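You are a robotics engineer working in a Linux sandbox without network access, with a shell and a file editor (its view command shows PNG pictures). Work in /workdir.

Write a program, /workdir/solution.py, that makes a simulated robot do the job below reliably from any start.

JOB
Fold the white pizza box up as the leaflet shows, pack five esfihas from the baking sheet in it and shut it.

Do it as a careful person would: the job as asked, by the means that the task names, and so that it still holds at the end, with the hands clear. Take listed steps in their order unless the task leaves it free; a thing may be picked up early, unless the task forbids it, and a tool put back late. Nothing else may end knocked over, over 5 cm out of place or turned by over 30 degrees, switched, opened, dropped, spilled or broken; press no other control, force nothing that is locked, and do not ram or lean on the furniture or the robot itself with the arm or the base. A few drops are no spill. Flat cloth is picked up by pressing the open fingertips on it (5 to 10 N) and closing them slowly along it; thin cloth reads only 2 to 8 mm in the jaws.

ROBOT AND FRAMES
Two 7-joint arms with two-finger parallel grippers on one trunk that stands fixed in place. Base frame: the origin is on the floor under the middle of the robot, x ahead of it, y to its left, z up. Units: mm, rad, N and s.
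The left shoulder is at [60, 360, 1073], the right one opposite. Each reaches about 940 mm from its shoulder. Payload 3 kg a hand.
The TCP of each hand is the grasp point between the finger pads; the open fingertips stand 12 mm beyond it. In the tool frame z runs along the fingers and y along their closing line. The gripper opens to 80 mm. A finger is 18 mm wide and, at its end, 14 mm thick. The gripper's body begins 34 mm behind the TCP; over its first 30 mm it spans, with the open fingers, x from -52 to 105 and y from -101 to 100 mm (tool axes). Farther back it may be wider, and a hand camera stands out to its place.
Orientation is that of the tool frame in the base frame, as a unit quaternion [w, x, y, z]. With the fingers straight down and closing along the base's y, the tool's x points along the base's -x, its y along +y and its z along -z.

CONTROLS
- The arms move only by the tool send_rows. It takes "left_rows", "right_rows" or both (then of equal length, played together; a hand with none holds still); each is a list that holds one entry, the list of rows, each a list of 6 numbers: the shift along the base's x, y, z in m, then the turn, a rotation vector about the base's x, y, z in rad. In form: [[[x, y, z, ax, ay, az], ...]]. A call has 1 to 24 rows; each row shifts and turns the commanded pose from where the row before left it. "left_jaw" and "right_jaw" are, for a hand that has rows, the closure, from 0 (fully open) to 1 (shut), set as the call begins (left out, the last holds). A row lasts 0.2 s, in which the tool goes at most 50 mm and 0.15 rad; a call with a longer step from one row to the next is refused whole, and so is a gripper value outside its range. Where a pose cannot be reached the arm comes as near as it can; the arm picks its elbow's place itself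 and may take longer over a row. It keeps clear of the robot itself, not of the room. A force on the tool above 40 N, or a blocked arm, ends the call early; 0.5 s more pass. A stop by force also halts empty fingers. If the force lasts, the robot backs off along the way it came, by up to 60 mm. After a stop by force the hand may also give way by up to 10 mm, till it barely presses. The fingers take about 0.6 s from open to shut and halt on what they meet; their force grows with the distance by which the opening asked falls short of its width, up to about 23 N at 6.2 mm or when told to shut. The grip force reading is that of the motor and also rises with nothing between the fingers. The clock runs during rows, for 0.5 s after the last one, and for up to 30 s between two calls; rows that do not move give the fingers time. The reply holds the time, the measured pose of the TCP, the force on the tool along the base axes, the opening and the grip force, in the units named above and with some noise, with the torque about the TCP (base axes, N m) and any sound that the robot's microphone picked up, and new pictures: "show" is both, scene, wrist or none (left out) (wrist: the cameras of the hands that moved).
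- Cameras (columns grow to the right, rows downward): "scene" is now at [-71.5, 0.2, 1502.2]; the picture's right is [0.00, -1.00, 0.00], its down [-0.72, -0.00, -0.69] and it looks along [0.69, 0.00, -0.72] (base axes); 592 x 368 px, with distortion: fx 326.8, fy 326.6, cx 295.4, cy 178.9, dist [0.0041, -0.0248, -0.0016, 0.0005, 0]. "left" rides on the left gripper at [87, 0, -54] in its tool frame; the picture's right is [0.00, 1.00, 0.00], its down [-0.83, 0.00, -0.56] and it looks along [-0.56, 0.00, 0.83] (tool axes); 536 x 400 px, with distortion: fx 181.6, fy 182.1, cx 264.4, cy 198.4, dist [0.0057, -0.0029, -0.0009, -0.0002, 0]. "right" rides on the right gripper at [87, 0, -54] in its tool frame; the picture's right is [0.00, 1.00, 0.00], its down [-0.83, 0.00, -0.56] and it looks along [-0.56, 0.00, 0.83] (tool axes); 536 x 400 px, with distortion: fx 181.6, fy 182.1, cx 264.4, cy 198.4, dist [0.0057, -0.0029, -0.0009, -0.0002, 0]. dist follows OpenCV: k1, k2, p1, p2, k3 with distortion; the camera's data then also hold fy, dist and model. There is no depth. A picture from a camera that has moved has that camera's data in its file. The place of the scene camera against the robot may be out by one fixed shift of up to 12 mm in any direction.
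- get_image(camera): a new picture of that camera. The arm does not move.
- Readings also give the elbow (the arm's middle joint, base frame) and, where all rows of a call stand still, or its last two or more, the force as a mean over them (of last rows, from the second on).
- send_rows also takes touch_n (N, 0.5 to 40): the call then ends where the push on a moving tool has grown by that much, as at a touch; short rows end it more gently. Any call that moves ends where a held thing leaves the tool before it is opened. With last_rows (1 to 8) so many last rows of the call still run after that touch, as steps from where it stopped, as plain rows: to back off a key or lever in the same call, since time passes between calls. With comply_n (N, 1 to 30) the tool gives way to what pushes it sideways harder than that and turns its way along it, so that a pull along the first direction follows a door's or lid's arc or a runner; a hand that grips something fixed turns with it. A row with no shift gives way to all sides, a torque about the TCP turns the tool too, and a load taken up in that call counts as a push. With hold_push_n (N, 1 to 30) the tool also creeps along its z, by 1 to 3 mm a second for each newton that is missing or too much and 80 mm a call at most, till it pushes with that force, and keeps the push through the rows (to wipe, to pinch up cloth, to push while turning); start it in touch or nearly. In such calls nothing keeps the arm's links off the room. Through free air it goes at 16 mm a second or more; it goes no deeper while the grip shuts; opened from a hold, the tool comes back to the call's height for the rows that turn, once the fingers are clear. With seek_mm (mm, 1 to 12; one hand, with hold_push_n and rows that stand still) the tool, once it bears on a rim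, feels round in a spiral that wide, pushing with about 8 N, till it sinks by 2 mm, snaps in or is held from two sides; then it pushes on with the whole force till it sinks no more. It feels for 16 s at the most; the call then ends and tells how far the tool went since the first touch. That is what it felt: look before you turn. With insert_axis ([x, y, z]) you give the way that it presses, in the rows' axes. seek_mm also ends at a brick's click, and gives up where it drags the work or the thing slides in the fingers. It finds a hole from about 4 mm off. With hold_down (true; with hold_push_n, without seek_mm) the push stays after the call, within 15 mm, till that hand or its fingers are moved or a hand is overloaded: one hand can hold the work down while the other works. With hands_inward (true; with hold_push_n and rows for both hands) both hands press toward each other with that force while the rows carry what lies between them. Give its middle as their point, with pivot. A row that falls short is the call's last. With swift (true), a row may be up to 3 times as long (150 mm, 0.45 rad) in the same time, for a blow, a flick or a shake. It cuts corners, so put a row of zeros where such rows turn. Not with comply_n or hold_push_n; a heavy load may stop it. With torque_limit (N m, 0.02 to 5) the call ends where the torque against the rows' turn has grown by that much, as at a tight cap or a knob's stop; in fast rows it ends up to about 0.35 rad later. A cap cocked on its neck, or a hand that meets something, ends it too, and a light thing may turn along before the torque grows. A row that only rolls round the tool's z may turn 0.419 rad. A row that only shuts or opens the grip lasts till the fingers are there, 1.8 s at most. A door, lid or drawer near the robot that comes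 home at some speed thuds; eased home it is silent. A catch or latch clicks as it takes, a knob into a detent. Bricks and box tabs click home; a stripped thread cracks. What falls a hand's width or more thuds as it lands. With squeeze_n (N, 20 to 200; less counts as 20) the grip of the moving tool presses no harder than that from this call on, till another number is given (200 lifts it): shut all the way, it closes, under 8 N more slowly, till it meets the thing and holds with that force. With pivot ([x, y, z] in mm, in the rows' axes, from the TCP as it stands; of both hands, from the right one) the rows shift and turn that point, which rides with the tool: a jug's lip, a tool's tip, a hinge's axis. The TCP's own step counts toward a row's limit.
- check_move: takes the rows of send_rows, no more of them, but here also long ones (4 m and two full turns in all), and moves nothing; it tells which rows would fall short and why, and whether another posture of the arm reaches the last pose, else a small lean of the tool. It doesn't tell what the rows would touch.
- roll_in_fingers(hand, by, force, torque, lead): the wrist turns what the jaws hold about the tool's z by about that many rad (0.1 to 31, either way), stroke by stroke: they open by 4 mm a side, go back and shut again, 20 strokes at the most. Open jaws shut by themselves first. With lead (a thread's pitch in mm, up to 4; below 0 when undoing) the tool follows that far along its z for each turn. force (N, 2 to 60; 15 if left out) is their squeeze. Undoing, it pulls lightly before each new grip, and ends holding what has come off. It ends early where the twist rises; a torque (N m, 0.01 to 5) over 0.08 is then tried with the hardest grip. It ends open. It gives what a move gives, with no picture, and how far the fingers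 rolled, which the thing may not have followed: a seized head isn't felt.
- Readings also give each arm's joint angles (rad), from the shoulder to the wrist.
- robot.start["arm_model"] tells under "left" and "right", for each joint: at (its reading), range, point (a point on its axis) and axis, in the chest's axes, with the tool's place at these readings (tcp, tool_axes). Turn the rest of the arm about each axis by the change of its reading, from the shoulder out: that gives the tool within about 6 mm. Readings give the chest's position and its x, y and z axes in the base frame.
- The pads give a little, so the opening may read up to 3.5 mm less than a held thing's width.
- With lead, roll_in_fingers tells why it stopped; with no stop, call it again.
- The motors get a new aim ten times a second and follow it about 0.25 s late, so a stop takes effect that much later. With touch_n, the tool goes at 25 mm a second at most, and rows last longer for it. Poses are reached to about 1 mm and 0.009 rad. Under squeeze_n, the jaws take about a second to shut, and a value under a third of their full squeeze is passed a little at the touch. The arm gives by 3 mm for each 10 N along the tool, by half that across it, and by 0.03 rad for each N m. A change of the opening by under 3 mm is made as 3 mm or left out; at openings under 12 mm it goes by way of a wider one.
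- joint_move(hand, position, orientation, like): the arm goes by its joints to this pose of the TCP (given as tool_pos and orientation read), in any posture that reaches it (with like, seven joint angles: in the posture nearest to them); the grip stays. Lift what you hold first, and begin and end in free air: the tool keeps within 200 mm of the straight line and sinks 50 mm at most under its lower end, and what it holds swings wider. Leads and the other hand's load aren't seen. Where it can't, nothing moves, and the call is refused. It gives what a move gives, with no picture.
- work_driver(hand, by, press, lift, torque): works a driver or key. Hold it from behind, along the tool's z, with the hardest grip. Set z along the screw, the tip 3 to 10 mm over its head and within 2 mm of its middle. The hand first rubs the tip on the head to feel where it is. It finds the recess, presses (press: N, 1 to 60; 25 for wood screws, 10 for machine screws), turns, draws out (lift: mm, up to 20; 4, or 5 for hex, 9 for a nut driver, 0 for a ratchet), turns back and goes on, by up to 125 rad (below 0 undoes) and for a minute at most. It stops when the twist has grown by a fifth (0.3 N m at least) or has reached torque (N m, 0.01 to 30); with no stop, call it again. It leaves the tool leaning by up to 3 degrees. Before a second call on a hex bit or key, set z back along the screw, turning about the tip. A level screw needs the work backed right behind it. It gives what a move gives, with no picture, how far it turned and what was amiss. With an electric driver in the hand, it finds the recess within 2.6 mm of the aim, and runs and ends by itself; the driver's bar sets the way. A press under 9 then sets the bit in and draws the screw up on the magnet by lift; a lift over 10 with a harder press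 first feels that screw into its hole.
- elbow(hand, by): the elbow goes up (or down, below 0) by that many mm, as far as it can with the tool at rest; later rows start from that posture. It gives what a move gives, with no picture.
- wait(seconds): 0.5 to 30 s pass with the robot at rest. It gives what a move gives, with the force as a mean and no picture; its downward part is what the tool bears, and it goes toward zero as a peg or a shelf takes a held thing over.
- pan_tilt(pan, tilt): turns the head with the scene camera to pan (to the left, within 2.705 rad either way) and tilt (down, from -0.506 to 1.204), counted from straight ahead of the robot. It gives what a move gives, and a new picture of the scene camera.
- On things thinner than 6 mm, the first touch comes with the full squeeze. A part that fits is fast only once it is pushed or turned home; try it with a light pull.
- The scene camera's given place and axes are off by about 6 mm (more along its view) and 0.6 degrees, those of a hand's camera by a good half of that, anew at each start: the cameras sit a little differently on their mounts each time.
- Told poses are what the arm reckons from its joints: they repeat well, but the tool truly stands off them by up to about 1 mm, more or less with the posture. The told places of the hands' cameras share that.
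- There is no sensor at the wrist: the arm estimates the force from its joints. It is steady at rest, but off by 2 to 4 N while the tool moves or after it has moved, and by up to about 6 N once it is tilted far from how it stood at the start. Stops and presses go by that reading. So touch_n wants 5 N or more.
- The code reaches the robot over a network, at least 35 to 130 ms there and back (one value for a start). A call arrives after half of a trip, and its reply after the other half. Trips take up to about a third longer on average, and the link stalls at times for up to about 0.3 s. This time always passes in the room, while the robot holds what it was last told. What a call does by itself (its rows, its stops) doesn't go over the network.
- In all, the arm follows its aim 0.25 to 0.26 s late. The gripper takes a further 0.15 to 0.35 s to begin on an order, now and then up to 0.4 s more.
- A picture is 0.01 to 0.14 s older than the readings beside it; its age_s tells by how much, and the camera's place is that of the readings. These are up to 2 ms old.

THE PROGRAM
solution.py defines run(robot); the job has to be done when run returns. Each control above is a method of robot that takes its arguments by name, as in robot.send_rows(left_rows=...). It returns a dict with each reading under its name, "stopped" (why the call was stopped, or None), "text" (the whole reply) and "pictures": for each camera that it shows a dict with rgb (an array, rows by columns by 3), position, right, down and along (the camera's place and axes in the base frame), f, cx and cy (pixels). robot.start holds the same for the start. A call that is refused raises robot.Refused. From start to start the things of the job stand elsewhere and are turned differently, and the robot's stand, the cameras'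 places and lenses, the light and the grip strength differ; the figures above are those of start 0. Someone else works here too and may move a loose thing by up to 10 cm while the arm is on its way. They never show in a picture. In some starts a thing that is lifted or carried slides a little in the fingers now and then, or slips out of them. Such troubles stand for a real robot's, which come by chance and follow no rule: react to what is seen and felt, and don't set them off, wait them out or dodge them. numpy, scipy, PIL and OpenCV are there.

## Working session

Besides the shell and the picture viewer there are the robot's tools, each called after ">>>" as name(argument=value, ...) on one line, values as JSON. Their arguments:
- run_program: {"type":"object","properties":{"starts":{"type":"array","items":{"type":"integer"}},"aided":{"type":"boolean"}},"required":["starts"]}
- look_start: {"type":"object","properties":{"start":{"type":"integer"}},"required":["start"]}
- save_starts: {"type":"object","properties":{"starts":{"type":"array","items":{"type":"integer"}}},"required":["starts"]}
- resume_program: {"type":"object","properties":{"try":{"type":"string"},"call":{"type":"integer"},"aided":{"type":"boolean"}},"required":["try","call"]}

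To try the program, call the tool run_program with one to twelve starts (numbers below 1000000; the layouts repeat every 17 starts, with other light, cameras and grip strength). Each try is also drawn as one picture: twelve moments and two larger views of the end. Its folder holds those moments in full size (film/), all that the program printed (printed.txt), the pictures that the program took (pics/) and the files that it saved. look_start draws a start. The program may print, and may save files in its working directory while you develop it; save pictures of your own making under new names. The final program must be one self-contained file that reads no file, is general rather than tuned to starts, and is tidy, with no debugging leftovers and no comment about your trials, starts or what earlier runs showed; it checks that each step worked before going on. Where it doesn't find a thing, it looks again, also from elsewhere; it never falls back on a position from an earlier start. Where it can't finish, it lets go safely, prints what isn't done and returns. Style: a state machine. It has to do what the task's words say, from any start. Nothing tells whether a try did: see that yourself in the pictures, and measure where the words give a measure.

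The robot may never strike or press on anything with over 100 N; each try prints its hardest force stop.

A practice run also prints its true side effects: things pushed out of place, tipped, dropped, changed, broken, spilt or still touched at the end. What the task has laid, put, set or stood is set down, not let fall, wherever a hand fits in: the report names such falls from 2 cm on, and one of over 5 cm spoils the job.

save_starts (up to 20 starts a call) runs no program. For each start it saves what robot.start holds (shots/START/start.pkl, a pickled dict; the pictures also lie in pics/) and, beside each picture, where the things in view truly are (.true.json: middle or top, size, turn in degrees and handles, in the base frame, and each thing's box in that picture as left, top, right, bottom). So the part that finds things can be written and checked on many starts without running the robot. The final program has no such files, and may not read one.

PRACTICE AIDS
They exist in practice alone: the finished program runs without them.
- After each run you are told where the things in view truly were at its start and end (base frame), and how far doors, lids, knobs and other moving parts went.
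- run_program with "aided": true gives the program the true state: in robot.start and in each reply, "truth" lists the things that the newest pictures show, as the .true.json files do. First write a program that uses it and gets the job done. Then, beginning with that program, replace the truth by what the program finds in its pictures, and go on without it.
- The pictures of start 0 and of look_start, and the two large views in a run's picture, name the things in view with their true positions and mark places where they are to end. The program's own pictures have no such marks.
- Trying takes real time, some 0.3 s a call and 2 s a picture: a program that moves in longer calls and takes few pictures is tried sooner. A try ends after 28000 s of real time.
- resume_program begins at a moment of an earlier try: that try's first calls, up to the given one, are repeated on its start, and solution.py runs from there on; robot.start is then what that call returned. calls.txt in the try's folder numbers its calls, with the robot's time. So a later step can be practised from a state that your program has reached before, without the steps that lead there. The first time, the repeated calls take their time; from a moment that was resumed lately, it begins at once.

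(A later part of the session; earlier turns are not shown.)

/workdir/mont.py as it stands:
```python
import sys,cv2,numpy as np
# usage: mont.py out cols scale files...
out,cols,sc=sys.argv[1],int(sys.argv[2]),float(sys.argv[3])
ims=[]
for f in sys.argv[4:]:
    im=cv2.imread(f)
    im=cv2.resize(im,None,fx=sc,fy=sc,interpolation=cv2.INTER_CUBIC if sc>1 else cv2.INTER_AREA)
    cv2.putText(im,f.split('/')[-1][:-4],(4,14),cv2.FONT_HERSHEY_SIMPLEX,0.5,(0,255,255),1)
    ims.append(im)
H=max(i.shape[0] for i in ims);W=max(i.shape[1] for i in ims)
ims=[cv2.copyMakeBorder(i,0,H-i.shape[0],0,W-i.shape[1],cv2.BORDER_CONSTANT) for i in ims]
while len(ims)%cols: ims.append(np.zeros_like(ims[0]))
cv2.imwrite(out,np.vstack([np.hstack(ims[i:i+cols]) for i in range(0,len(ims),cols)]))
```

```bash
cd /workdir; ls runs | tail -20; ls runs/083_start1015; cat runs/083_start1015/printed.txt | tail -40; ls runs/083_start1015/pics | tail -30; wc -l solution.py
```

```text
080_start135
080_start154
081_start1005
081_start1006
081_start1007
081_start1008
081_start1009
081_start1010
081_start1011
081_start1012
081_start1013
082_start1010
083_start1014
083_start1015
083_start1016
083_start1017
083_start1018
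083_start1019
083_start1020
083_start1021
calls.txt
film
film.png
pics
printed.txt
solution.py
pack: a finger has met something beside the esfiha
pack: a finger has met something beside the esfiha
pack: a finger has met something beside the esfiha
pack: a finger has met something beside the esfiha
pack: a finger has met something beside the esfiha
pack: a finger has met something beside the esfiha
pack: a finger has met something beside the esfiha
pack: a finger has met something beside the esfiha
pack: a finger has met something beside the esfiha
pack: a finger has met something beside the esfiha
pack: a finger has met something beside the esfiha
pack: a finger has met something beside the esfiha
pack: a finger has met something beside the esfiha
pack: a finger has met something beside the esfiha
pack: a finger has met something beside the esfiha
pack: a finger has met something beside the esfiha
Not done: the packing, and all that comes after.
565_right.json
565_right.png
568_left.json
568_left.png
569_right.json
569_right.png
571_right.json
571_right.png
573_right.json
573_right.png
575_right.json
575_right.png
579_left.json
579_left.png
580_right.json
580_right.png
584_left.json
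584_left.png
585_right.json
585_right.png
587_right.json
587_right.png
589_right.json
589_right.png
591_right.json
591_right.png
595_left.json
595_left.png
596_right.json
596_right.png
1882 solution.py
```

```bash
cd /workdir; grep -n "def " src/e_job.py
```

```text
11:def heel_on(box, hand, height):
17:def side_grip(box, hand, angle, depth):
24:def side_finger(box, hand, inward, up):
30:def front_grip(box, height=15):
35:def pitched(box, angle):
39:def behind(radius, angle):
44:def backhand(box, point):
49:def flap_grip(box, lid_angle, angle, back=0):
55:def wing_grip(lid, sign, angle, back=0):
63:def shoehorn(box, y, z, lean):
69:def astride_lid(box, lean):
114:def away_from(points, others):
121:    def __init__(self, robot):
131:    def run(self, state='survey'):
150:    def frame(self):
153:    def expect(self, frame=None, angles=None):
160:    def look(self, *creases, doubts=PLACE, reach=130, or_else=None):
169:        def better(box, guess, reach, swing):
191:    def require(self, name, low, high=125):
195:    def hover(self, hand, point, heading, lean_x=0, lean_y=0):
202:    def watch_far(self):
205:    def watch_front(self):
208:    def watch_lid(self):
211:    def view_table(self, dx=0, dy=0):
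217:    def find_esfihas(self, views, box):
222:    def map_table(self, views, box):
235:    def free_place(self, x, yaw, outline, lowest, start=None):
237:        def room(frame):
247:    def from_edge(self, distance):
250:    def work_place(self):
256:    def home_place(self, yaw=0, nearest=560):
262:    def take_side(self, hand, y, height):
271:    def close_on(self, hand, thinnest=1.5, thickest=12):
276:    def check_grip(self, hand, thinnest=1.5, thickest=7):
280:    def press(self, hand):
286:    def ease(self, lift=12):
294:    def let_go(self, hand, gap=40, away=None):
302:    def back_off(self):
317:    def hold_near(self):
322:    def hold_far(self):
332:    def hold_front(self):
341:    def slide_to(self, goal):
351:    def hold_at(self, goal):
359:    def turn_to_work(self):
372:    def regroup(self):
395:    def survey(self):
408:    def overhang(self):
420:        def heels(frames, heights):
424:        def felt(hand):
453:    def calibrate(self):
455:        def watch(swing):
475:    def near_side(self):
495:    def tidy_towel(self):
519:    def put_back(self):
530:    def far_side(self):
552:        def both(*stages):
571:    def fold_ear(self, hand, end):
577:        def finger(swept, off=0, up=0):
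591:    def far_ears(self):
603:    def push_near_side_over(self):
607:        def finger(angle):
625:    def near_ears(self):
648:    def front_wall(self):
654:        def finger(y, z, lean):
657:        def under(angle, inset, lean):
681:    def roll_over(self):
687:        def sweeping(y, z, tilt, side_x):
691:        def swivelling(heading, tilt, y, z):
711:    def lock_tabs(self):
716:        def astride(gap, z, tilt):
719:        def pinch(*stages, **options):
725:        def height():
748:    def raise_back_wall(self, length):
756:        def lid_end(tilt, angle):
759:        def push(*stages, step):
783:    def back_wall(self):
788:    def twist_wing(self, side, sign):
792:        def twist(*angles):
810:    def far_wing(self):
815:    def near_wing(self):
820:    def flap(self):
838:    def iron_wing(self, side, sign):
846:        def finger(gap, lean, z, share=0, x=-62):
873:    def iron_far_wing(self):
877:    def iron_near_wing(self):
881:    def raise_lid(self):
885:    def finger_room(self, middle, heading, others):
895:    def grip_heading(self, middle, others):
902:        def worth(heading):
909:    def over(self, middle, heading, height):
913:    def pick_esfiha(self, middle, others):
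936:    def carry_esfiha(self, middle, heading, spot, others):
954:    def look_in_box(self):
964:    def look_at_sheet(self):
978:    def pack(self):
1008:    def shut_lid(self):
1040:def run(robot):
```

```bash
cd /workdir; sed -n 72,260p src/e_job.py
```

```text
# ---------------------------------------------------------------------------------------------
# The job

ESFIHAS = 5
USUAL_TABLE = 740
BLANK = edge_points(symmetric([(91, -191), (138, -151), (138, 367)]), 10)[0]
TRAY = edge_points([(-115, -135), (115, -135), (115, 110), (-115, 110)], 10)[0]
WALLS = edge_points(rectangle(HALF_X, HALF_Y), 10)[0]
LOCKED = {'front wall': 89, 'wall top': 81, 'inner wall': 99, 'near side': 88, 'far side': 88,
          'near front ear': 90, 'far front ear': 90}
SPOTS = [(44, 46), (-44, 46), (0, 2), (44, -42), (-44, -42)]

# For each state: what is still to do there, and the creases that it may have left half bent.
LID = ('back wall', 'lid')
STEPS = {
    'survey': ('finding the things', ()),
    'overhang': ('the sides', ()),
    'calibrate': ('the sides', ()),
    'near_side': ('the sides', ('near side',)),
    'tidy_towel': ('the far side', ('near side',)),
    'put_back': ('the far side', ('near side',)),
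    'far_side': ('the far side', ('near side', 'far side')),
    'far_ears': ('the ears', ('far side', 'near side', 'far front ear', 'far back ear')),
    'near_ears': ('the near ears', ('far side', 'near side', 'near front ear', 'near back ear')),
    'front_wall': ('the front wall', ('far side', 'near side', 'front wall')),
    'roll_over': ('the wall top', ('far side', 'near side', 'front wall')),
    'lock_tabs': ('the tabs', ('far side', 'near side', 'front wall')),
    'back_wall': ('the back wall', LID),
    'far_wing': ('the wings', (*LID, 'far wing')),
    'near_wing': ('the near wing', (*LID, 'near wing')),
    'flap': ('the flap', (*LID, 'flap')),
    'iron_far_wing': ('the wings', LID),
    'iron_near_wing': ('the near wing', LID),
    'raise_lid': ('the back wall', LID),
    'pack': ('the packing', ()),
    'shut_lid': ('the shutting', LID),
}
MOST_VISITS = {'overhang': 14, 'calibrate': 8, 'pack': 20, 'regroup': 24}


def away_from(points, others):
    return [point for point in points if all(np.linalg.norm(point - at) > 14 for at in others)]


class Job:
    """A state machine: each state does one step, checks it, and returns the next state."""

    def __init__(self, robot):
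        self.arms = Arms(robot)
        self.box = {'x': 650, 'y': 200, 'z': USUAL_TABLE, 'yaw': 0, 'pitch': 0, 'roll': 0,
                    **dict.fromkeys(CREASES, 0)}
        self.table = USUAL_TABLE
        self.edge = self.sheet = self.towel = self.first_look = self.views = None
        self.calibrated, self.locked, self.packed = False, {}, 0
        self.holder, self.pressing, self.rest = None, False, {}
        self.visits, self.step = Counter(), None

    def run(self, state='survey'):
        while state not in ('done', 'stuck'):
            self.visits[state] += 1
            if state != 'regroup':
                self.step = state
            try:
                too_often = self.visits[state] > MOST_VISITS.get(state, 5)
                state = 'stuck' if too_often else getattr(self, state)()
            except Setback as setback:
                print(f'{state}: {setback}')
                self.back_off()
                state = 'regroup' if self.calibrated else 'survey'
        if state == 'stuck':
            self.back_off()
            print(f'Not done: {STEPS[self.step][0]}, and all that comes after.')

    # ----- Seeing

    @property
    def frame(self):
        return Frame.level(self.box['x'], self.box['y'], self.table, self.box['yaw'])

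    def expect(self, frame=None, angles=None):
        """Notes where the box and its panels ought to be by now."""
        if frame is not None:
            self.box.update(x=frame.origin[0], y=frame.origin[1], z=frame.origin[2], yaw=frame.yaw,
                            pitch=0, roll=0)
        self.box.update(angles or {})

    def look(self, *creases, doubts=PLACE, reach=130, or_else=None):
        """Finds the box anew, and measures those creases. Tells how far off it was expected.

        `or_else` gives other angles that the panels may well have.
        """
        views = self.arms.views(*[hand for hand in SHOULDER if hand != self.holder])
        free = [name for name in BIG_PANELS if name not in self.locked]
        doubts = {**{name: 6 for name in free if self.box[name] > 3}, **doubts}

        def better(box, guess, reach, swing):
            return max(box, search_box(guess, views, reach, swing, doubts),
                       key=lambda fit: merit(fit, views))

        box = search_box(self.box, views, 16, 5, doubts)
        if or_else:
            box = better(box, {**self.box, **or_else}, 16, 5)
        if agreement(box, views) < 0.45:
            views += self.arms.views('scene')
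        if agreement(box, views) < 0.45 or not self.holder:
            box = better(box, self.box, reach, reach / 4)
        for name in creases:
            box = scan_crease(box, views, name)
        if creases:
            doubts.update({name: 6 for name in creases if name in BIG_PANELS})
            box = fit_box(box, views, doubts, reach=2.5)
        self.views = views
        if agreement(box, views) < 0.33:
            raise Setback('the box is not seen where it should be')
        before, self.box = self.frame, box
        return self.frame.apart(before, TRAY)

    def require(self, name, low, high=125):
        if not low <= self.box[name] <= high:
            raise Setback(f'the {name} stands at {self.box[name]:.0f} degrees')

    def hover(self, hand, point, heading, lean_x=0, lean_y=0):
        """Takes a free hand to, or near, a place over the box from which its camera can look on."""
        goal = self.frame.tip(point, hand_down(heading, lean_x, lean_y))
        if goal.apart(self.arms.pose(hand), 100 * np.eye(3)) > 10:
            with suppress(Shortfall):
                self.arms.travel({hand: goal}, self.table + point[2], {hand: FULL_GAP})

    def watch_far(self):
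        self.hover(LEFT, (90, -30, 160), 0, lean_x=10)

    def watch_front(self):
        self.hover(RIGHT, (-65, -50, 150), 180, lean_x=-10)

    def watch_lid(self):
        self.hover(LEFT, (20, 190, 260), 180, lean_x=15)

    def view_table(self, dx=0, dy=0):
        self.arms.travel({hand: Frame((550 + dx, y + dy, self.table + 320), hand_down(180, 12))
                          for hand, y in ((LEFT, 300), (RIGHT, -120))}, self.table + 250,
                         dict.fromkeys(SHOULDER, FULL_GAP))
        return self.arms.views('scene', LEFT, RIGHT)

    def find_esfihas(self, views, box):
        x = self.edge.origin[0]
        return find_esfihas(views, box, self.table + SHEET_FLOOR,
                            np.arange(x - 12, x + 480, 3.0), np.arange(-480, 480, 3.0))

    def map_table(self, views, box):
        """Finds the table's edge, the baking sheet, and the towel if that lies on the blank."""
        self.edge = find_table_edge(views, box, self.table)
        esfihas = self.find_esfihas(views, box)
        if len(esfihas) < ESFIHAS:
            return False
        self.sheet = find_sheet(views, self.table, np.median(esfihas, axis=0))
        checks = find_checks(views[1], self.sheet)
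        middle = BOX.frames(box)['base'].sub((0, 88, 0))
        touches = np.sum(beyond(checks, middle, (138, 279)) < 25) > 10 + 0.05 * len(checks)
        self.towel = checks.mean(axis=0) if touches else None
        return True

    def free_place(self, x, yaw, outline, lowest, start=None):
        """The first place at that x, from y = lowest on, that keeps the box off the sheet."""
        def room(frame):
            return beyond(frame.world(outline), self.sheet, SHEET_HALF).min()

        for y in np.arange(lowest, lowest + 200, 5):
            goal = Frame.level(x, y, self.table, yaw + self.edge.yaw)
            way = [start.towards(goal, share) for share in np.linspace(0.1, 1, 10)] if start else []
            if room(goal) >= 18 and all(room(frame) >= min(18, room(start) - 1) for frame in way):
                break
        return goal

    def from_edge(self, distance):
        return self.edge.world((distance, 220 - self.edge.origin[1], 0))[0]

    def work_place(self):
        """Where both hands reach all round the front of the blank."""
        x = max(538, self.from_edge(110))
        place = self.free_place(x, 45, BLANK, 220, self.frame)
        return place if place.origin[1] < 242 else self.free_place(x, 39, BLANK, 220, self.frame)

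    def home_place(self, yaw=0, nearest=560):
        """Where the left hand reaches all round the lid."""
        return self.free_place(max(nearest, self.from_edge(125)), yaw, TRAY, 200)

    # ----- Holding
```

```bash
cd /workdir; sed -n 260,420p src/e_job.py; echo ......; sed -n 880,1045p src/e_job.py
```

```text
    # ----- Holding

    def take_side(self, hand, y, height):
        """Grips a side wall that has been folded up, and draws it upright."""
        box, sign, upright = self.frame, SIGN[hand], hand_down(90 * SIGN[hand])
        self.arms.travel({hand: box.tip((112 * sign, y, 90), upright)}, self.table + 100,
                         {hand: 52})
        self.arms.go(hand, box.tip((112 * sign, y, height + 6.5), upright))
        self.arms.go(hand, box.tip((HALF_X * sign, y, height), upright))
        self.close_on(hand)

    def close_on(self, hand, thinnest=1.5, thickest=12):
        """Shuts the hand on card, which may at first lie aslant between the pads."""
        self.arms.shut(hand)
        self.check_grip(hand, thinnest, thickest)

    def check_grip(self, hand, thinnest=1.5, thickest=7):
        if not thinnest <= self.arms.gap(hand) <= thickest:
            raise Setback(f'the {hand} hand does not hold the card')

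    def press(self, hand):
        """The hand presses the box on the table by the wall that it grips, and goes on doing so."""
        self.arms.shift(hand, -3 * Z, step=4)
        self.arms.stay(hand, 6, hold_push_n=20, hold_down=True)
        self.holder, self.pressing = hand, True

    def ease(self, lift=12):
        """Ends the holding hand's press, in which it has crept down by an unknown way."""
        if self.pressing:
            self.pressing = False
            with suppress(Shortfall):
                self.arms.shift(self.holder, lift * Z)
            self.arms.sync(self.holder)

    def let_go(self, hand, gap=40, away=None):
        """Opens the hand and takes it away, straight back unless another way is given."""
        if hand == self.holder:
            self.ease(8)
            self.holder = None
        self.arms.open(hand, gap)
        self.arms.withdraw(hand, 65, away)

    def back_off(self):
        """Sets down what is held, lets go of it, and draws back the hands that are down low."""
        arms = self.arms
        rest = {hand: poses for hand, poses in self.rest.items() if arms.holds(hand)}
        if rest:
            with suppress(Setback):
                arms.move(rest, step=20, twist=5)
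        for hand in sorted(SHOULDER, key=lambda hand: hand == self.holder):
            with suppress(Setback):
                if hand == self.holder or 1.5 < arms.gap(hand) < 55:
                    self.let_go(hand, max(40, arms.gap(hand) + 8))
                elif arms.fingertips(hand)[2] < self.table + 140:
                    arms.withdraw(hand, 65)
        self.holder, self.pressing, self.rest = None, False, {}

    def hold_near(self):
        if self.holder != RIGHT:
            self.take_side(RIGHT, 0, 18)
            self.holder = RIGHT

    def hold_far(self):
        if self.holder != LEFT:
            other = self.holder
            self.take_side(LEFT, 55, 5.5)
            self.press(LEFT)
            self.expect(angles={'far side': 88})
            if other:
                self.let_go(other, away=self.frame.axes @ vec(-45, -10, 50))
                self.expect(angles={'near side': 53})

    def hold_front(self):
        if self.holder != RIGHT:
            self.arms.travel({RIGHT: front_grip(self.frame, 75)}, self.table + 90, {RIGHT: 34})
            self.arms.go(RIGHT, front_grip(self.frame), step=20)
            self.close_on(RIGHT, 6, 12)
            if self.holder:
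                self.let_go(self.holder)
            self.holder = RIGHT

    def slide_to(self, goal):
        """Slides the tray there by its front wall."""
        self.hold_front()
        self.watch_lid()
        self.ease()
        way = [self.frame.towards(goal, share).shifted(2 * Z) for share in (0, 0.33, 0.66, 1)]
        self.arms.go(RIGHT, *[front_grip(frame) for frame in way], front_grip(goal), step=20)
        self.check_grip(RIGHT, 6, 12)
        self.expect(goal)

    def hold_at(self, goal):
        """Holds the tray down at that place, and sees how its lid stands there."""
        if self.holder != RIGHT or self.frame.apart(goal, WALLS) > 15:
            self.slide_to(goal)
            self.press(RIGHT)
            self.watch_lid()
            self.look(*LID)

    def turn_to_work(self):
        """Slides the blank to the work place by its near side."""
        self.hold_near()
        start, goal = self.frame, self.work_place()
        self.arms.go(RIGHT, *[side_grip(start.towards(goal, share).shifted(z * Z), RIGHT, 78, 17)
                              for share, z in ((0, 2), (0.5, 2), (1, 2), (1, 0.5))],
                     step=15, twist=5)
        self.expect(goal, {'near side': 78})
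        self.watch_far()
        self.look('far side')

    # ----- States

    def regroup(self):
        """After a setback: finds the box and measures its creases, then takes the step up again."""
        shift = 70 * turn(Z, 130 * self.visits['regroup']) @ X
        x, y = np.clip(self.frame.origin[:2], (500, 120), (620, 330)) + shift[:2] * (0.4, 1)
        with suppress(Shortfall):
            self.arms.travel({LEFT: Frame((x, y + 210, self.table + 290), hand_down(180, 10, 12)),
                              RIGHT: Frame((x, y - 220, self.table + 230), hand_down(200, 0, -12))},
                             self.table + 200, dict.fromkeys(SHOULDER, FULL_GAP))
        self.box.update(z=self.table, pitch=0, roll=0)
        self.look(*STEPS[self.step][1], reach=200)
        if self.step in ('near_side', 'far_side'):
            if self.box['near side'] < 35:
                return 'overhang'
            return 'tidy_towel' if self.box['far side'] < 35 else 'far_ears'
        if self.step == 'lock_tabs' and self.arms.clicks >= 2 and self.box['front wall'] > 78:
            self.locked = LOCKED
            self.expect(angles=LOCKED)
            return 'back_wall'
        if self.step in ('near_ears', 'front_wall', 'roll_over', 'lock_tabs'):
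            if self.frame.apart(self.work_place(), WALLS) > 25:
                self.turn_to_work()
        return 'roll_over' if self.step == 'lock_tabs' else self.step

    def survey(self):
        """Finds the blank, the table's edge and the esfihas."""
        for shift in ((0, 0), (-60, 120), (60, -100)):
            self.arms.mounts.clear()
            views = self.view_table(*shift)
            box = align_cameras(search_box(self.box, views[:1], 270, 90, PLACE), views)
            if box:
                self.box = box
                if self.map_table(views, box):
                    self.first_look = self.first_look or (views, dict(box))
                    return 'overhang'
        raise Setback('the blank and the esfihas were not all found')

    def overhang(self):
        """Drags the blank till its near side juts out over the table's edge.

        The first drag creeps, so that a towel which lies against the blank stays where it is.
        """
        arms, box = self.arms, self.frame
        goal = self.free_place(self.from_edge(90), 0, BLANK, 220, box)
        off = goal.local(box.origin)
        if (self.calibrated and -14 < off[0] < 7 and -12 < off[1] < 30
                and abs(wrapped(box.yaw - goal.yaw)) < 8):
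            return 'near_side'

        def heels(frames, heights):
......

    def raise_lid(self):
        self.raise_back_wall(233)
        return 'pack'

    def finger_room(self, middle, heading, others):
        """How far the open fingers about an esfiha stay from others, the rim and the walls."""
        across = ESFIHA_RADIUS + 5 + np.linspace(0, FINGER, 4)
        pads = grid_of([-9, 0, 9], np.r_[across, -across], [0])
        fingers = Frame.level(*middle, heading).world(pads)
        return min(np.abs(beyond(fingers, self.sheet, SHEET_HALF) + 2).min() - 3,
                   np.abs(beyond(fingers, self.frame, (HALF_X, HALF_Y))).min() - 6,
                   *[np.linalg.norm((fingers - other)[:, :2], axis=1).min() - ESFIHA_RADIUS
                     for other in others])

    def grip_heading(self, middle, others):
        """The hand's heading that leaves its fingers room and keeps its body clear of the rest."""
        if beyond(middle, self.frame, (HALF_X, HALF_Y)) < 0:
            return max(self.frame.yaw + np.arange(195, 346, 15), key=lambda heading: min(
                self.finger_room(middle, heading, others), 12) - abs(heading - 260) / 100)
        far_end = self.sheet.world(edge_points(rectangle(*SHEET_HALF), 10)[0])[:, 0].max()

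        def worth(heading):
            body = Frame.level(*middle, heading).world([(-40, 100, 0), (-40, -100, 0), (105, 0, 0)])
            return (min(self.finger_room(middle, heading, others), 8) - abs(heading - 215) / 50
                    - max(body[:, 0].max() - far_end, 0) / 8)

        return max(np.arange(120, 301, 10), key=worth)

    def over(self, middle, heading, height):
        """The right hand with its fingertips about an esfiha there, lifted by that height."""
        return Frame(middle, np.eye(3)).tip((height + 2.5) * Z, hand_down(heading))

    def pick_esfiha(self, middle, others):
        """Gently grips the esfiha that was seen there. Gives its place and the hand's heading."""
        arms, heading = self.arms, self.grip_heading(middle, others)
        arms.travel({RIGHT: self.over(middle, heading, 75)}, self.table + 90, {RIGHT: FULL_GAP})
        view, = arms.views(RIGHT)
        seen = find_esfihas([view], self.box, middle[2], around(middle[0], 60, 2),
                            around(middle[1], 60, 2))
        seen = [place for place in seen if np.linalg.norm(place - middle) < 15]
        if not seen:
            raise Setback('the esfiha is no longer where it was')
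        middle = centre_esfiha(view, seen[0])
        arms.go(RIGHT, self.over(middle, heading, 19), gap=2 * ESFIHA_RADIUS + 10, step=15)
        if np.linalg.norm(centre_esfiha(*arms.views(RIGHT), middle) - middle) > 10:
            raise Setback('the esfiha has moved')
        if not arms.go(RIGHT, self.over(middle, heading, 0), step=2.5, touch_n=6):
            raise Setback('a finger has met something beside the esfiha')
        for pinch in (2, 3.2, 4.5):
            arms.stay(RIGHT, 6, gap=2 * ESFIHA_RADIUS - pinch)
            if arms.squeeze(RIGHT) > 2.5:
                return middle, heading
            arms.stay(RIGHT, 3, gap=2 * ESFIHA_RADIUS + 4)
        raise Setback('the esfiha was not gripped')

    def carry_esfiha(self, middle, heading, spot, others):
        """Carries the gripped esfiha low over the wall and sets it down."""
        arms, turned = self.arms, self.grip_heading(spot, others)
        clear = WALL + 5
        outside = beyond(middle, self.frame, (HALF_X, HALF_Y))
        share = np.clip((outside - 70) / np.linalg.norm(spot - middle), 0, 1)
        stages = ((0, 28), (0.7 * share, 28), (share, clear), (0.5 + share / 2, clear), (1, clear))
        way = [self.over(middle + part * (spot - middle), heading + part * (turned - heading), lift)
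               for part, lift in stages]
        self.rest = {RIGHT: [self.over(middle, heading, height) for height in (clear, 0.5)]}
        arms.go(RIGHT, *way, step=25)
        self.rest = {}
        if not arms.holds(RIGHT):
            raise Slip('the esfiha slipped from the fingers')
        arms.go(RIGHT, self.over(spot, turned, 0.5), step=12)
        arms.open(RIGHT, 2 * ESFIHA_RADIUS + 7)
        arms.withdraw(RIGHT, 70)

    def look_in_box(self):
        """The esfihas that lie in the box."""
        self.hover(RIGHT, (-10, -30, 150), 240)
        self.look()
        x, y = self.frame.origin[:2]
        seen = find_esfihas(self.views[1:2], self.box, self.table + CARD, around(x, 150, 2.5),
                            around(y, 150, 2.5))
        return [centre_esfiha(self.views[1], place) for place in seen
                if beyond(place, self.frame, (HALF_X, HALF_Y)) < -15]

    def look_at_sheet(self):
        """The esfihas that lie outside the box."""
        views, middle = [], self.sheet.origin
        for shift in (vec(-10, 0, 0), vec(-60, 110, 50), vec(20, -110, 50)):
            place = vec(np.clip(middle[0], 520, 660), middle[1], self.table + 220) + shift
            self.arms.travel({RIGHT: Frame(place, hand_down(180, 8))}, self.table + 150,
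                             {RIGHT: FULL_GAP})
            views += self.arms.views(RIGHT)
            seen = [place for place in self.find_esfihas(views, self.box)
                    if beyond(place, self.frame, (HALF_X, HALF_Y)) > 15]
            if len(seen) + self.packed >= ESFIHAS:
                break
        return views, seen

    def pack(self):
        """Sets one more esfiha in the box, or finds that all are in it."""
        place = self.free_place(self.from_edge(108), 0, WALLS, 150)
        if self.holder or self.frame.apart(place, WALLS) > 40:
            self.slide_to(place)
            self.let_go(RIGHT, 34)
        self.hover(LEFT, (30, 250, 260), 120, lean_y=10)
        inside = self.look_in_box()
        self.packed = len(inside)
        if self.packed >= ESFIHAS:
            return 'shut_lid'
        spots = [self.frame.world((x, y, CARD)) for x, y in SPOTS]
        free, astray = away_from(spots, inside), away_from(inside, spots)
        if astray:
            middle = astray[0]
            inside = others = [place for place in inside if place is not middle]
            spot = min(free, key=lambda spot: np.linalg.norm(spot - middle))
        else:
            views, seen = self.look_at_sheet()
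            if not seen:
                raise Setback('no more esfihas are to be seen')
            if len(seen) >= 2:
                self.sheet = find_sheet(views, self.table, self.sheet.origin)
            middle = max(seen, key=lambda place: place[1])
            others, spot = [place for place in seen if place is not middle], free[0]
            if beyond(middle, self.sheet, SHEET_HALF) > 0:
                middle[2] = self.table
        self.carry_esfiha(*self.pick_esfiha(middle, others), spot, inside)
        return 'pack'

    def shut_lid(self):
        """Step 9: one hand brings the lid over, the other stops the tray and tucks the flap in."""
        arms, box = self.arms, self.frame
        arms.travel({RIGHT: shoehorn(box, -130, 40, 20)}, self.table + 85, {RIGHT: 72})
        arms.go(RIGHT, shoehorn(box, -104, 26, 20), step=15)
        arms.travel({LEFT: backhand(box, behind(290, 36))}, self.table + 260, {LEFT: FULL_GAP})
        arms.go(LEFT, backhand(box, behind(270, 27)))
        arms.go(LEFT, *[backhand(box, behind(*stage)) for stage in
                        ((207, 27), (207, 50), (207, 65), (207, 80), (207, 93), (170, 93),
                         (115, 94), (112, 102), (110, 108))], step=30)
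        arms.go(LEFT, astride_lid(box, 50), astride_lid(box, 41), step=10)
        arms.go(RIGHT, shoehorn(box, -140, 47, 15))
        arms.go(LEFT, astride_lid(box, 23.5), twist=4)
        arms.go(RIGHT, shoehorn(box, -86, 47, 15), step=8)
        for lean, y in ((19, -86), (14, -89)):
            arms.move({LEFT: [astride_lid(box, lean)], RIGHT: [shoehorn(box, y, 47, 15)]},
                      twist=2.3)
        arms.go(RIGHT, shoehorn(box, -125, 49, 15), step=10)
        arms.go(LEFT, astride_lid(box, 8), twist=2.3)
        arms.shift(LEFT, box.axes @ vec(0, 10, 10), step=5)
        arms.shift(LEFT, box.axes @ vec(0, 60, 130))
        self.expect(angles={'back wall': 90, 'lid': 91, 'flap': 89})
        self.hover(RIGHT, (-40, -170, 120), 250, lean_y=-15)
        self.look('lid', 'far wing', 'near wing',
                  or_else={'back wall': 44, 'lid': 45, 'flap': 57})
        if self.box['back wall'] + self.box['lid'] < 178.5:
            raise Setback('the lid stands ajar')
        self.require('far wing', 40)
        self.require('near wing', 40)
        return 'done'


def run(robot):
    Job(robot).run()
```

```bash
cd /workdir; cat src/d_arms.py
```

```text
# ---------------------------------------------------------------------------------------------
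# The arms

FINGER, FULL_GAP = 13.3, 80
SHOULDER = {LEFT: vec(60, 360, 1073), RIGHT: vec(60, -360, 1073)}
SIGN = {RIGHT: -1, LEFT: 1}
MID_HEADING = {LEFT: 126, RIGHT: 248}
ROW_GRAIN = vec(1e-4, 1e-4, 1e-4, 1e-3, 1e-3, 1e-3)


class Setback(Exception):
    """A step did not go as planned."""


class Shortfall(Setback):
    """An arm could not get to its aim."""


class Slip(Setback):
    """What a hand held has left its fingers."""


def even_rows(shift, swing, count):
    """Rows that add up to the shift and the turn, although the robot rounds each of them."""
    marks = np.outer(np.linspace(0, 1, count + 1), np.r_[shift / 1000, swing])
    return np.diff(np.rint(marks / ROW_GRAIN) * ROW_GRAIN, axis=0).tolist()


class Arms:
    """Moves the hands through poses of their TCPs, and takes pictures."""

    def __init__(self, robot):
        self.robot, self.readings, self.mounts = robot, dict(robot.start), Counter()
        self.aim = {hand: self.pose(hand) for hand in SHOULDER}
        self.clicks = 0

    def pose(self, hand):
        w, x, y, z = self.readings[hand + '_orientation']
        axes = Rotation.from_quat([x, y, z, w]).as_matrix()
        return Frame(self.readings[hand + '_tool_pos'], axes)

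    def fingertips(self, hand):
        return self.pose(hand).world((0, 0, 12))

    def force(self, hand):
        return vec(*self.readings[hand + '_ft_force'])

    def gap(self, hand):
        return self.readings[hand + '_finger_gap']

    def squeeze(self, hand):
        return self.readings[hand + '_gripper_force']

    def holds(self, hand):
        return self.gap(hand) > 1.5 and self.squeeze(hand) > 1.5

    def wound_up(self, hand):
        """Whether the upper arm or the wrist has turned over, which cuts the arm's reach."""
        joints = np.abs(self.readings[hand + '_joint angles'])
        return joints[2] > 1.3 or joints[4] > 1.7

    def sync(self, *hands):
        """Takes the measured pose for the commanded one; true only of a hand in free air."""
        for hand in hands:
            self.aim[hand] = self.pose(hand)

    def send(self, rows, gaps, options):
        """One call of send_rows. Tells whether it ran to its end."""
        arguments = {hand + '_rows': [rows[hand]] for hand in rows}
        arguments.update({hand + '_jaw': 1 - gap / FULL_GAP
                          for hand, gap in gaps.items() if gap is not None})
        try:
            reply = self.robot.send_rows(**arguments, **options)
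        except self.robot.Refused as refusal:
            raise Setback(f'a move was refused: {refusal}')
        self.readings.update(reply)
        self.clicks += sum(line.count('click') for line in reply['text'].split('\n')
                           if line.startswith('heard'))
        why = reply['stopped']
        if why:
            self.sync(*rows)
            if 'blocked' in why:
                raise Shortfall(why)
            if 'touch_n' not in options and any(np.any(steps) for steps in rows.values()):
                raise Slip(why) if 'left the tool' in why else Setback(why)
        return not why

    def move(self, ways, gaps=None, step=45, twist=8, **options):
        """Leads each hand through its poses, by at most `step` mm and `twist` degrees a row."""
        rows = {hand: [] for hand in ways}
        for poses in zip(*ways.values()):
            legs = {hand: (pose.origin - self.aim[hand].origin,
                           rotation_vector(pose.axes @ self.aim[hand].axes.T))
                    for hand, pose in zip(ways, poses)}
            count = max(1, *[int(np.ceil(max(np.linalg.norm(shift) / step,
                                             np.degrees(np.linalg.norm(swing)) / twist)))
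                             for shift, swing in legs.values()])
            for hand, (shift, swing) in legs.items():
                rows[hand] += even_rows(shift, swing, count)
            self.aim.update(zip(ways, poses))
        for first in range(0, len(next(iter(rows.values()))), 24):
            part = {hand: rows[hand][first:first + 24] for hand in rows}
            if not self.send(part, gaps or {}, options):
                return False
        for hand in ways:
            pose, aim = self.pose(hand), self.aim[hand]
            if (np.linalg.norm(pose.origin - aim.origin) > 15
                    or np.linalg.norm(rotation_vector(pose.axes @ aim.axes.T)) > 0.12):
                self.sync(*ways)
                raise Shortfall(f'the {hand} hand fell short of its aim')
        return True

    def go(self, hand, *poses, gap=None, **options):
        return self.move({hand: poses}, {hand: gap}, **options)

    def shift(self, hand, shift, **options):
        return self.go(hand, self.aim[hand].shifted(shift), **options)

    def withdraw(self, hand, distance, way=None):
        self.shift(hand, distance * unit(-self.aim[hand].axes[:, 2] if way is None else way))
        self.sync(hand)

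    def stay(self, hand, rows, gap=None, **options):
        self.send({hand: [[0] * 6] * rows}, {hand: gap}, options)

    def shut(self, hand):
        self.stay(hand, 5, gap=0)

    def open(self, hand, gap):
        self.stay(hand, 4, gap=gap)
        self.sync(hand)

    def way_to(self, hand, pose, height):
        """Poses that lead there at that height or more, the wrist turning the way that it can."""
        start, end = (frame.shifted(Z * max(height - frame.origin[2], 0))
                      for frame in (self.aim[hand], pose))
        headings = []
        for frame in (start, end):
            matrix = frame.axes @ hand_down(MID_HEADING[hand]).T
            headings.append(np.degrees(np.arctan2(matrix[1, 0] - matrix[0, 1],
                                                  matrix[0, 0] + matrix[1, 1])))
        middle = start.towards(end, 0.5)
        if abs(headings[1] - headings[0]) > 120:
            middle.axes = hand_down(MID_HEADING[hand] + np.mean(headings))
        return [start, middle, end, pose]

    def unwind(self, hand, pose, height):
        """Brings an arm back to its plain posture, above that pose."""
        start, _, end, _ = self.way_to(hand, pose, height)
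        self.go(hand, start)
        x, y, z, w = Rotation.from_matrix(end.axes).as_quat()
        reach = end.origin - SHOULDER[hand]
        plain = [-SIGN[hand] * np.arctan2(reach[1], reach[0]), 0.5, 0, 1.7, 0, 0.8, -0.8]
        with suppress(self.robot.Refused):
            self.readings.update(self.robot.joint_move(
                hand=hand, position=end.origin.tolist(), orientation=[w, x, y, z], like=plain))
        self.sync(hand)

    def travel(self, goals, height, gaps=None):
        """Takes hands to their goals through free air, unwinding an arm where that is needed."""
        def approach():
            for hand in filter(self.wound_up, goals):
                self.unwind(hand, goals[hand], height + 50)
            self.move({hand: self.way_to(hand, goals[hand], height) for hand in goals}, gaps)
            self.sync(*goals)

        self.sync(*goals)
        try:
            approach()
        except Shortfall:
            if not any(map(self.wound_up, goals)):
                raise
        if any(map(self.wound_up, goals)):
            approach()

    def blockers(self, camera):
        """Balls (middle, radius) that fill the parts of the robot which may hide things."""
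        rods = []
        for hand in SHOULDER:
            at, half = self.pose(hand).world, self.gap(hand) / 2
            rods += [(at((0, side * (half + 7), 3)), at((0, side * (half + 14), -34)), 15)
                     for side in (1, -1)]
            rods.append((at((0, -80, -66)), at((0, 80, -66)), 46))
            if hand != camera:
                wrist, elbow = at((0, 0, -215)), vec(*self.readings[hand + '_elbow'])
                rods += [(at((0, 0, -100)), wrist, 60), (at((40, 0, -70)), at((90, 0, -60)), 28),
                         (wrist, elbow, 85), (elbow, SHOULDER[hand], 85)]
        return [(ball, radius) for start, end, radius in rods for ball in
                np.linspace(start, end, int(1.5 * np.linalg.norm(end - start) / radius) + 2)]

    def views(self, *cameras):
        return [View(camera, self.robot.get_image(camera=camera)['pictures'][camera], self.mounts,
                     self.blockers(camera)) for camera in cameras]
```

```bash
cd /workdir; tail -50 runs/083_start1015/calls.txt | cut -c1-260; python3 mont.py tmp/a.png 3 1.0 runs/083_start1015/pics/584_left.png runs/083_start1015/pics/585_right.png runs/083_start1015/pics/587_right.png runs/083_start1015/pics/589_right.png runs/083_start1015/pics/591_right.png runs/083_start1015/pics/596_right.png
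```

```text
495 1093.2 s send_rows
496 1094.3 s send_rows
497 1097.2 s send_rows
498 1097.3 s get_image
499 1097.4 s get_image
500 1108.9 s send_rows
501 1111.8 s send_rows
502 1111.8 s get_image
503 1112.0 s get_image
504 1120.8 s send_rows
505 1120.9 s get_image
506 1123.4 s send_rows
507 1123.4 s get_image
508 1124.9 s send_rows
509 1125.0 s get_image
510 1127.2 s send_rows
511 1128.2 s send_rows
512 1131.1 s send_rows
513 1131.2 s get_image
514 1131.3 s get_image
515 1142.2 s send_rows
516 1144.5 s send_rows
517 1144.5 s get_image
518 1144.6 s get_image
519 1152.5 s send_rows
520 1152.5 s get_image
521 1155.1 s send_rows
522 1155.1 s get_image
523 1156.6 s send_rows
524 1156.7 s get_image
525 1158.8 s send_rows
526 1159.8 s send_rows
527 1162.7 s send_rows
528 1162.8 s get_image
529 1162.9 s get_image
530 1173.9 s send_rows
531 1176.2 s send_rows
532 1176.3 s get_image
533 1176.4 s get_image
534 1184.1 s send_rows
535 1184.2 s get_image
536 1186.7 s send_rows
537 1186.8 s get_image
538 1188.2 s send_rows
539 1188.3 s get_image
540 1190.5 s send_rows
541 1191.5 s send_rows
542 1194.5 s send_rows
543 1194.5 s get_image
544 1194.7 s get_image
```

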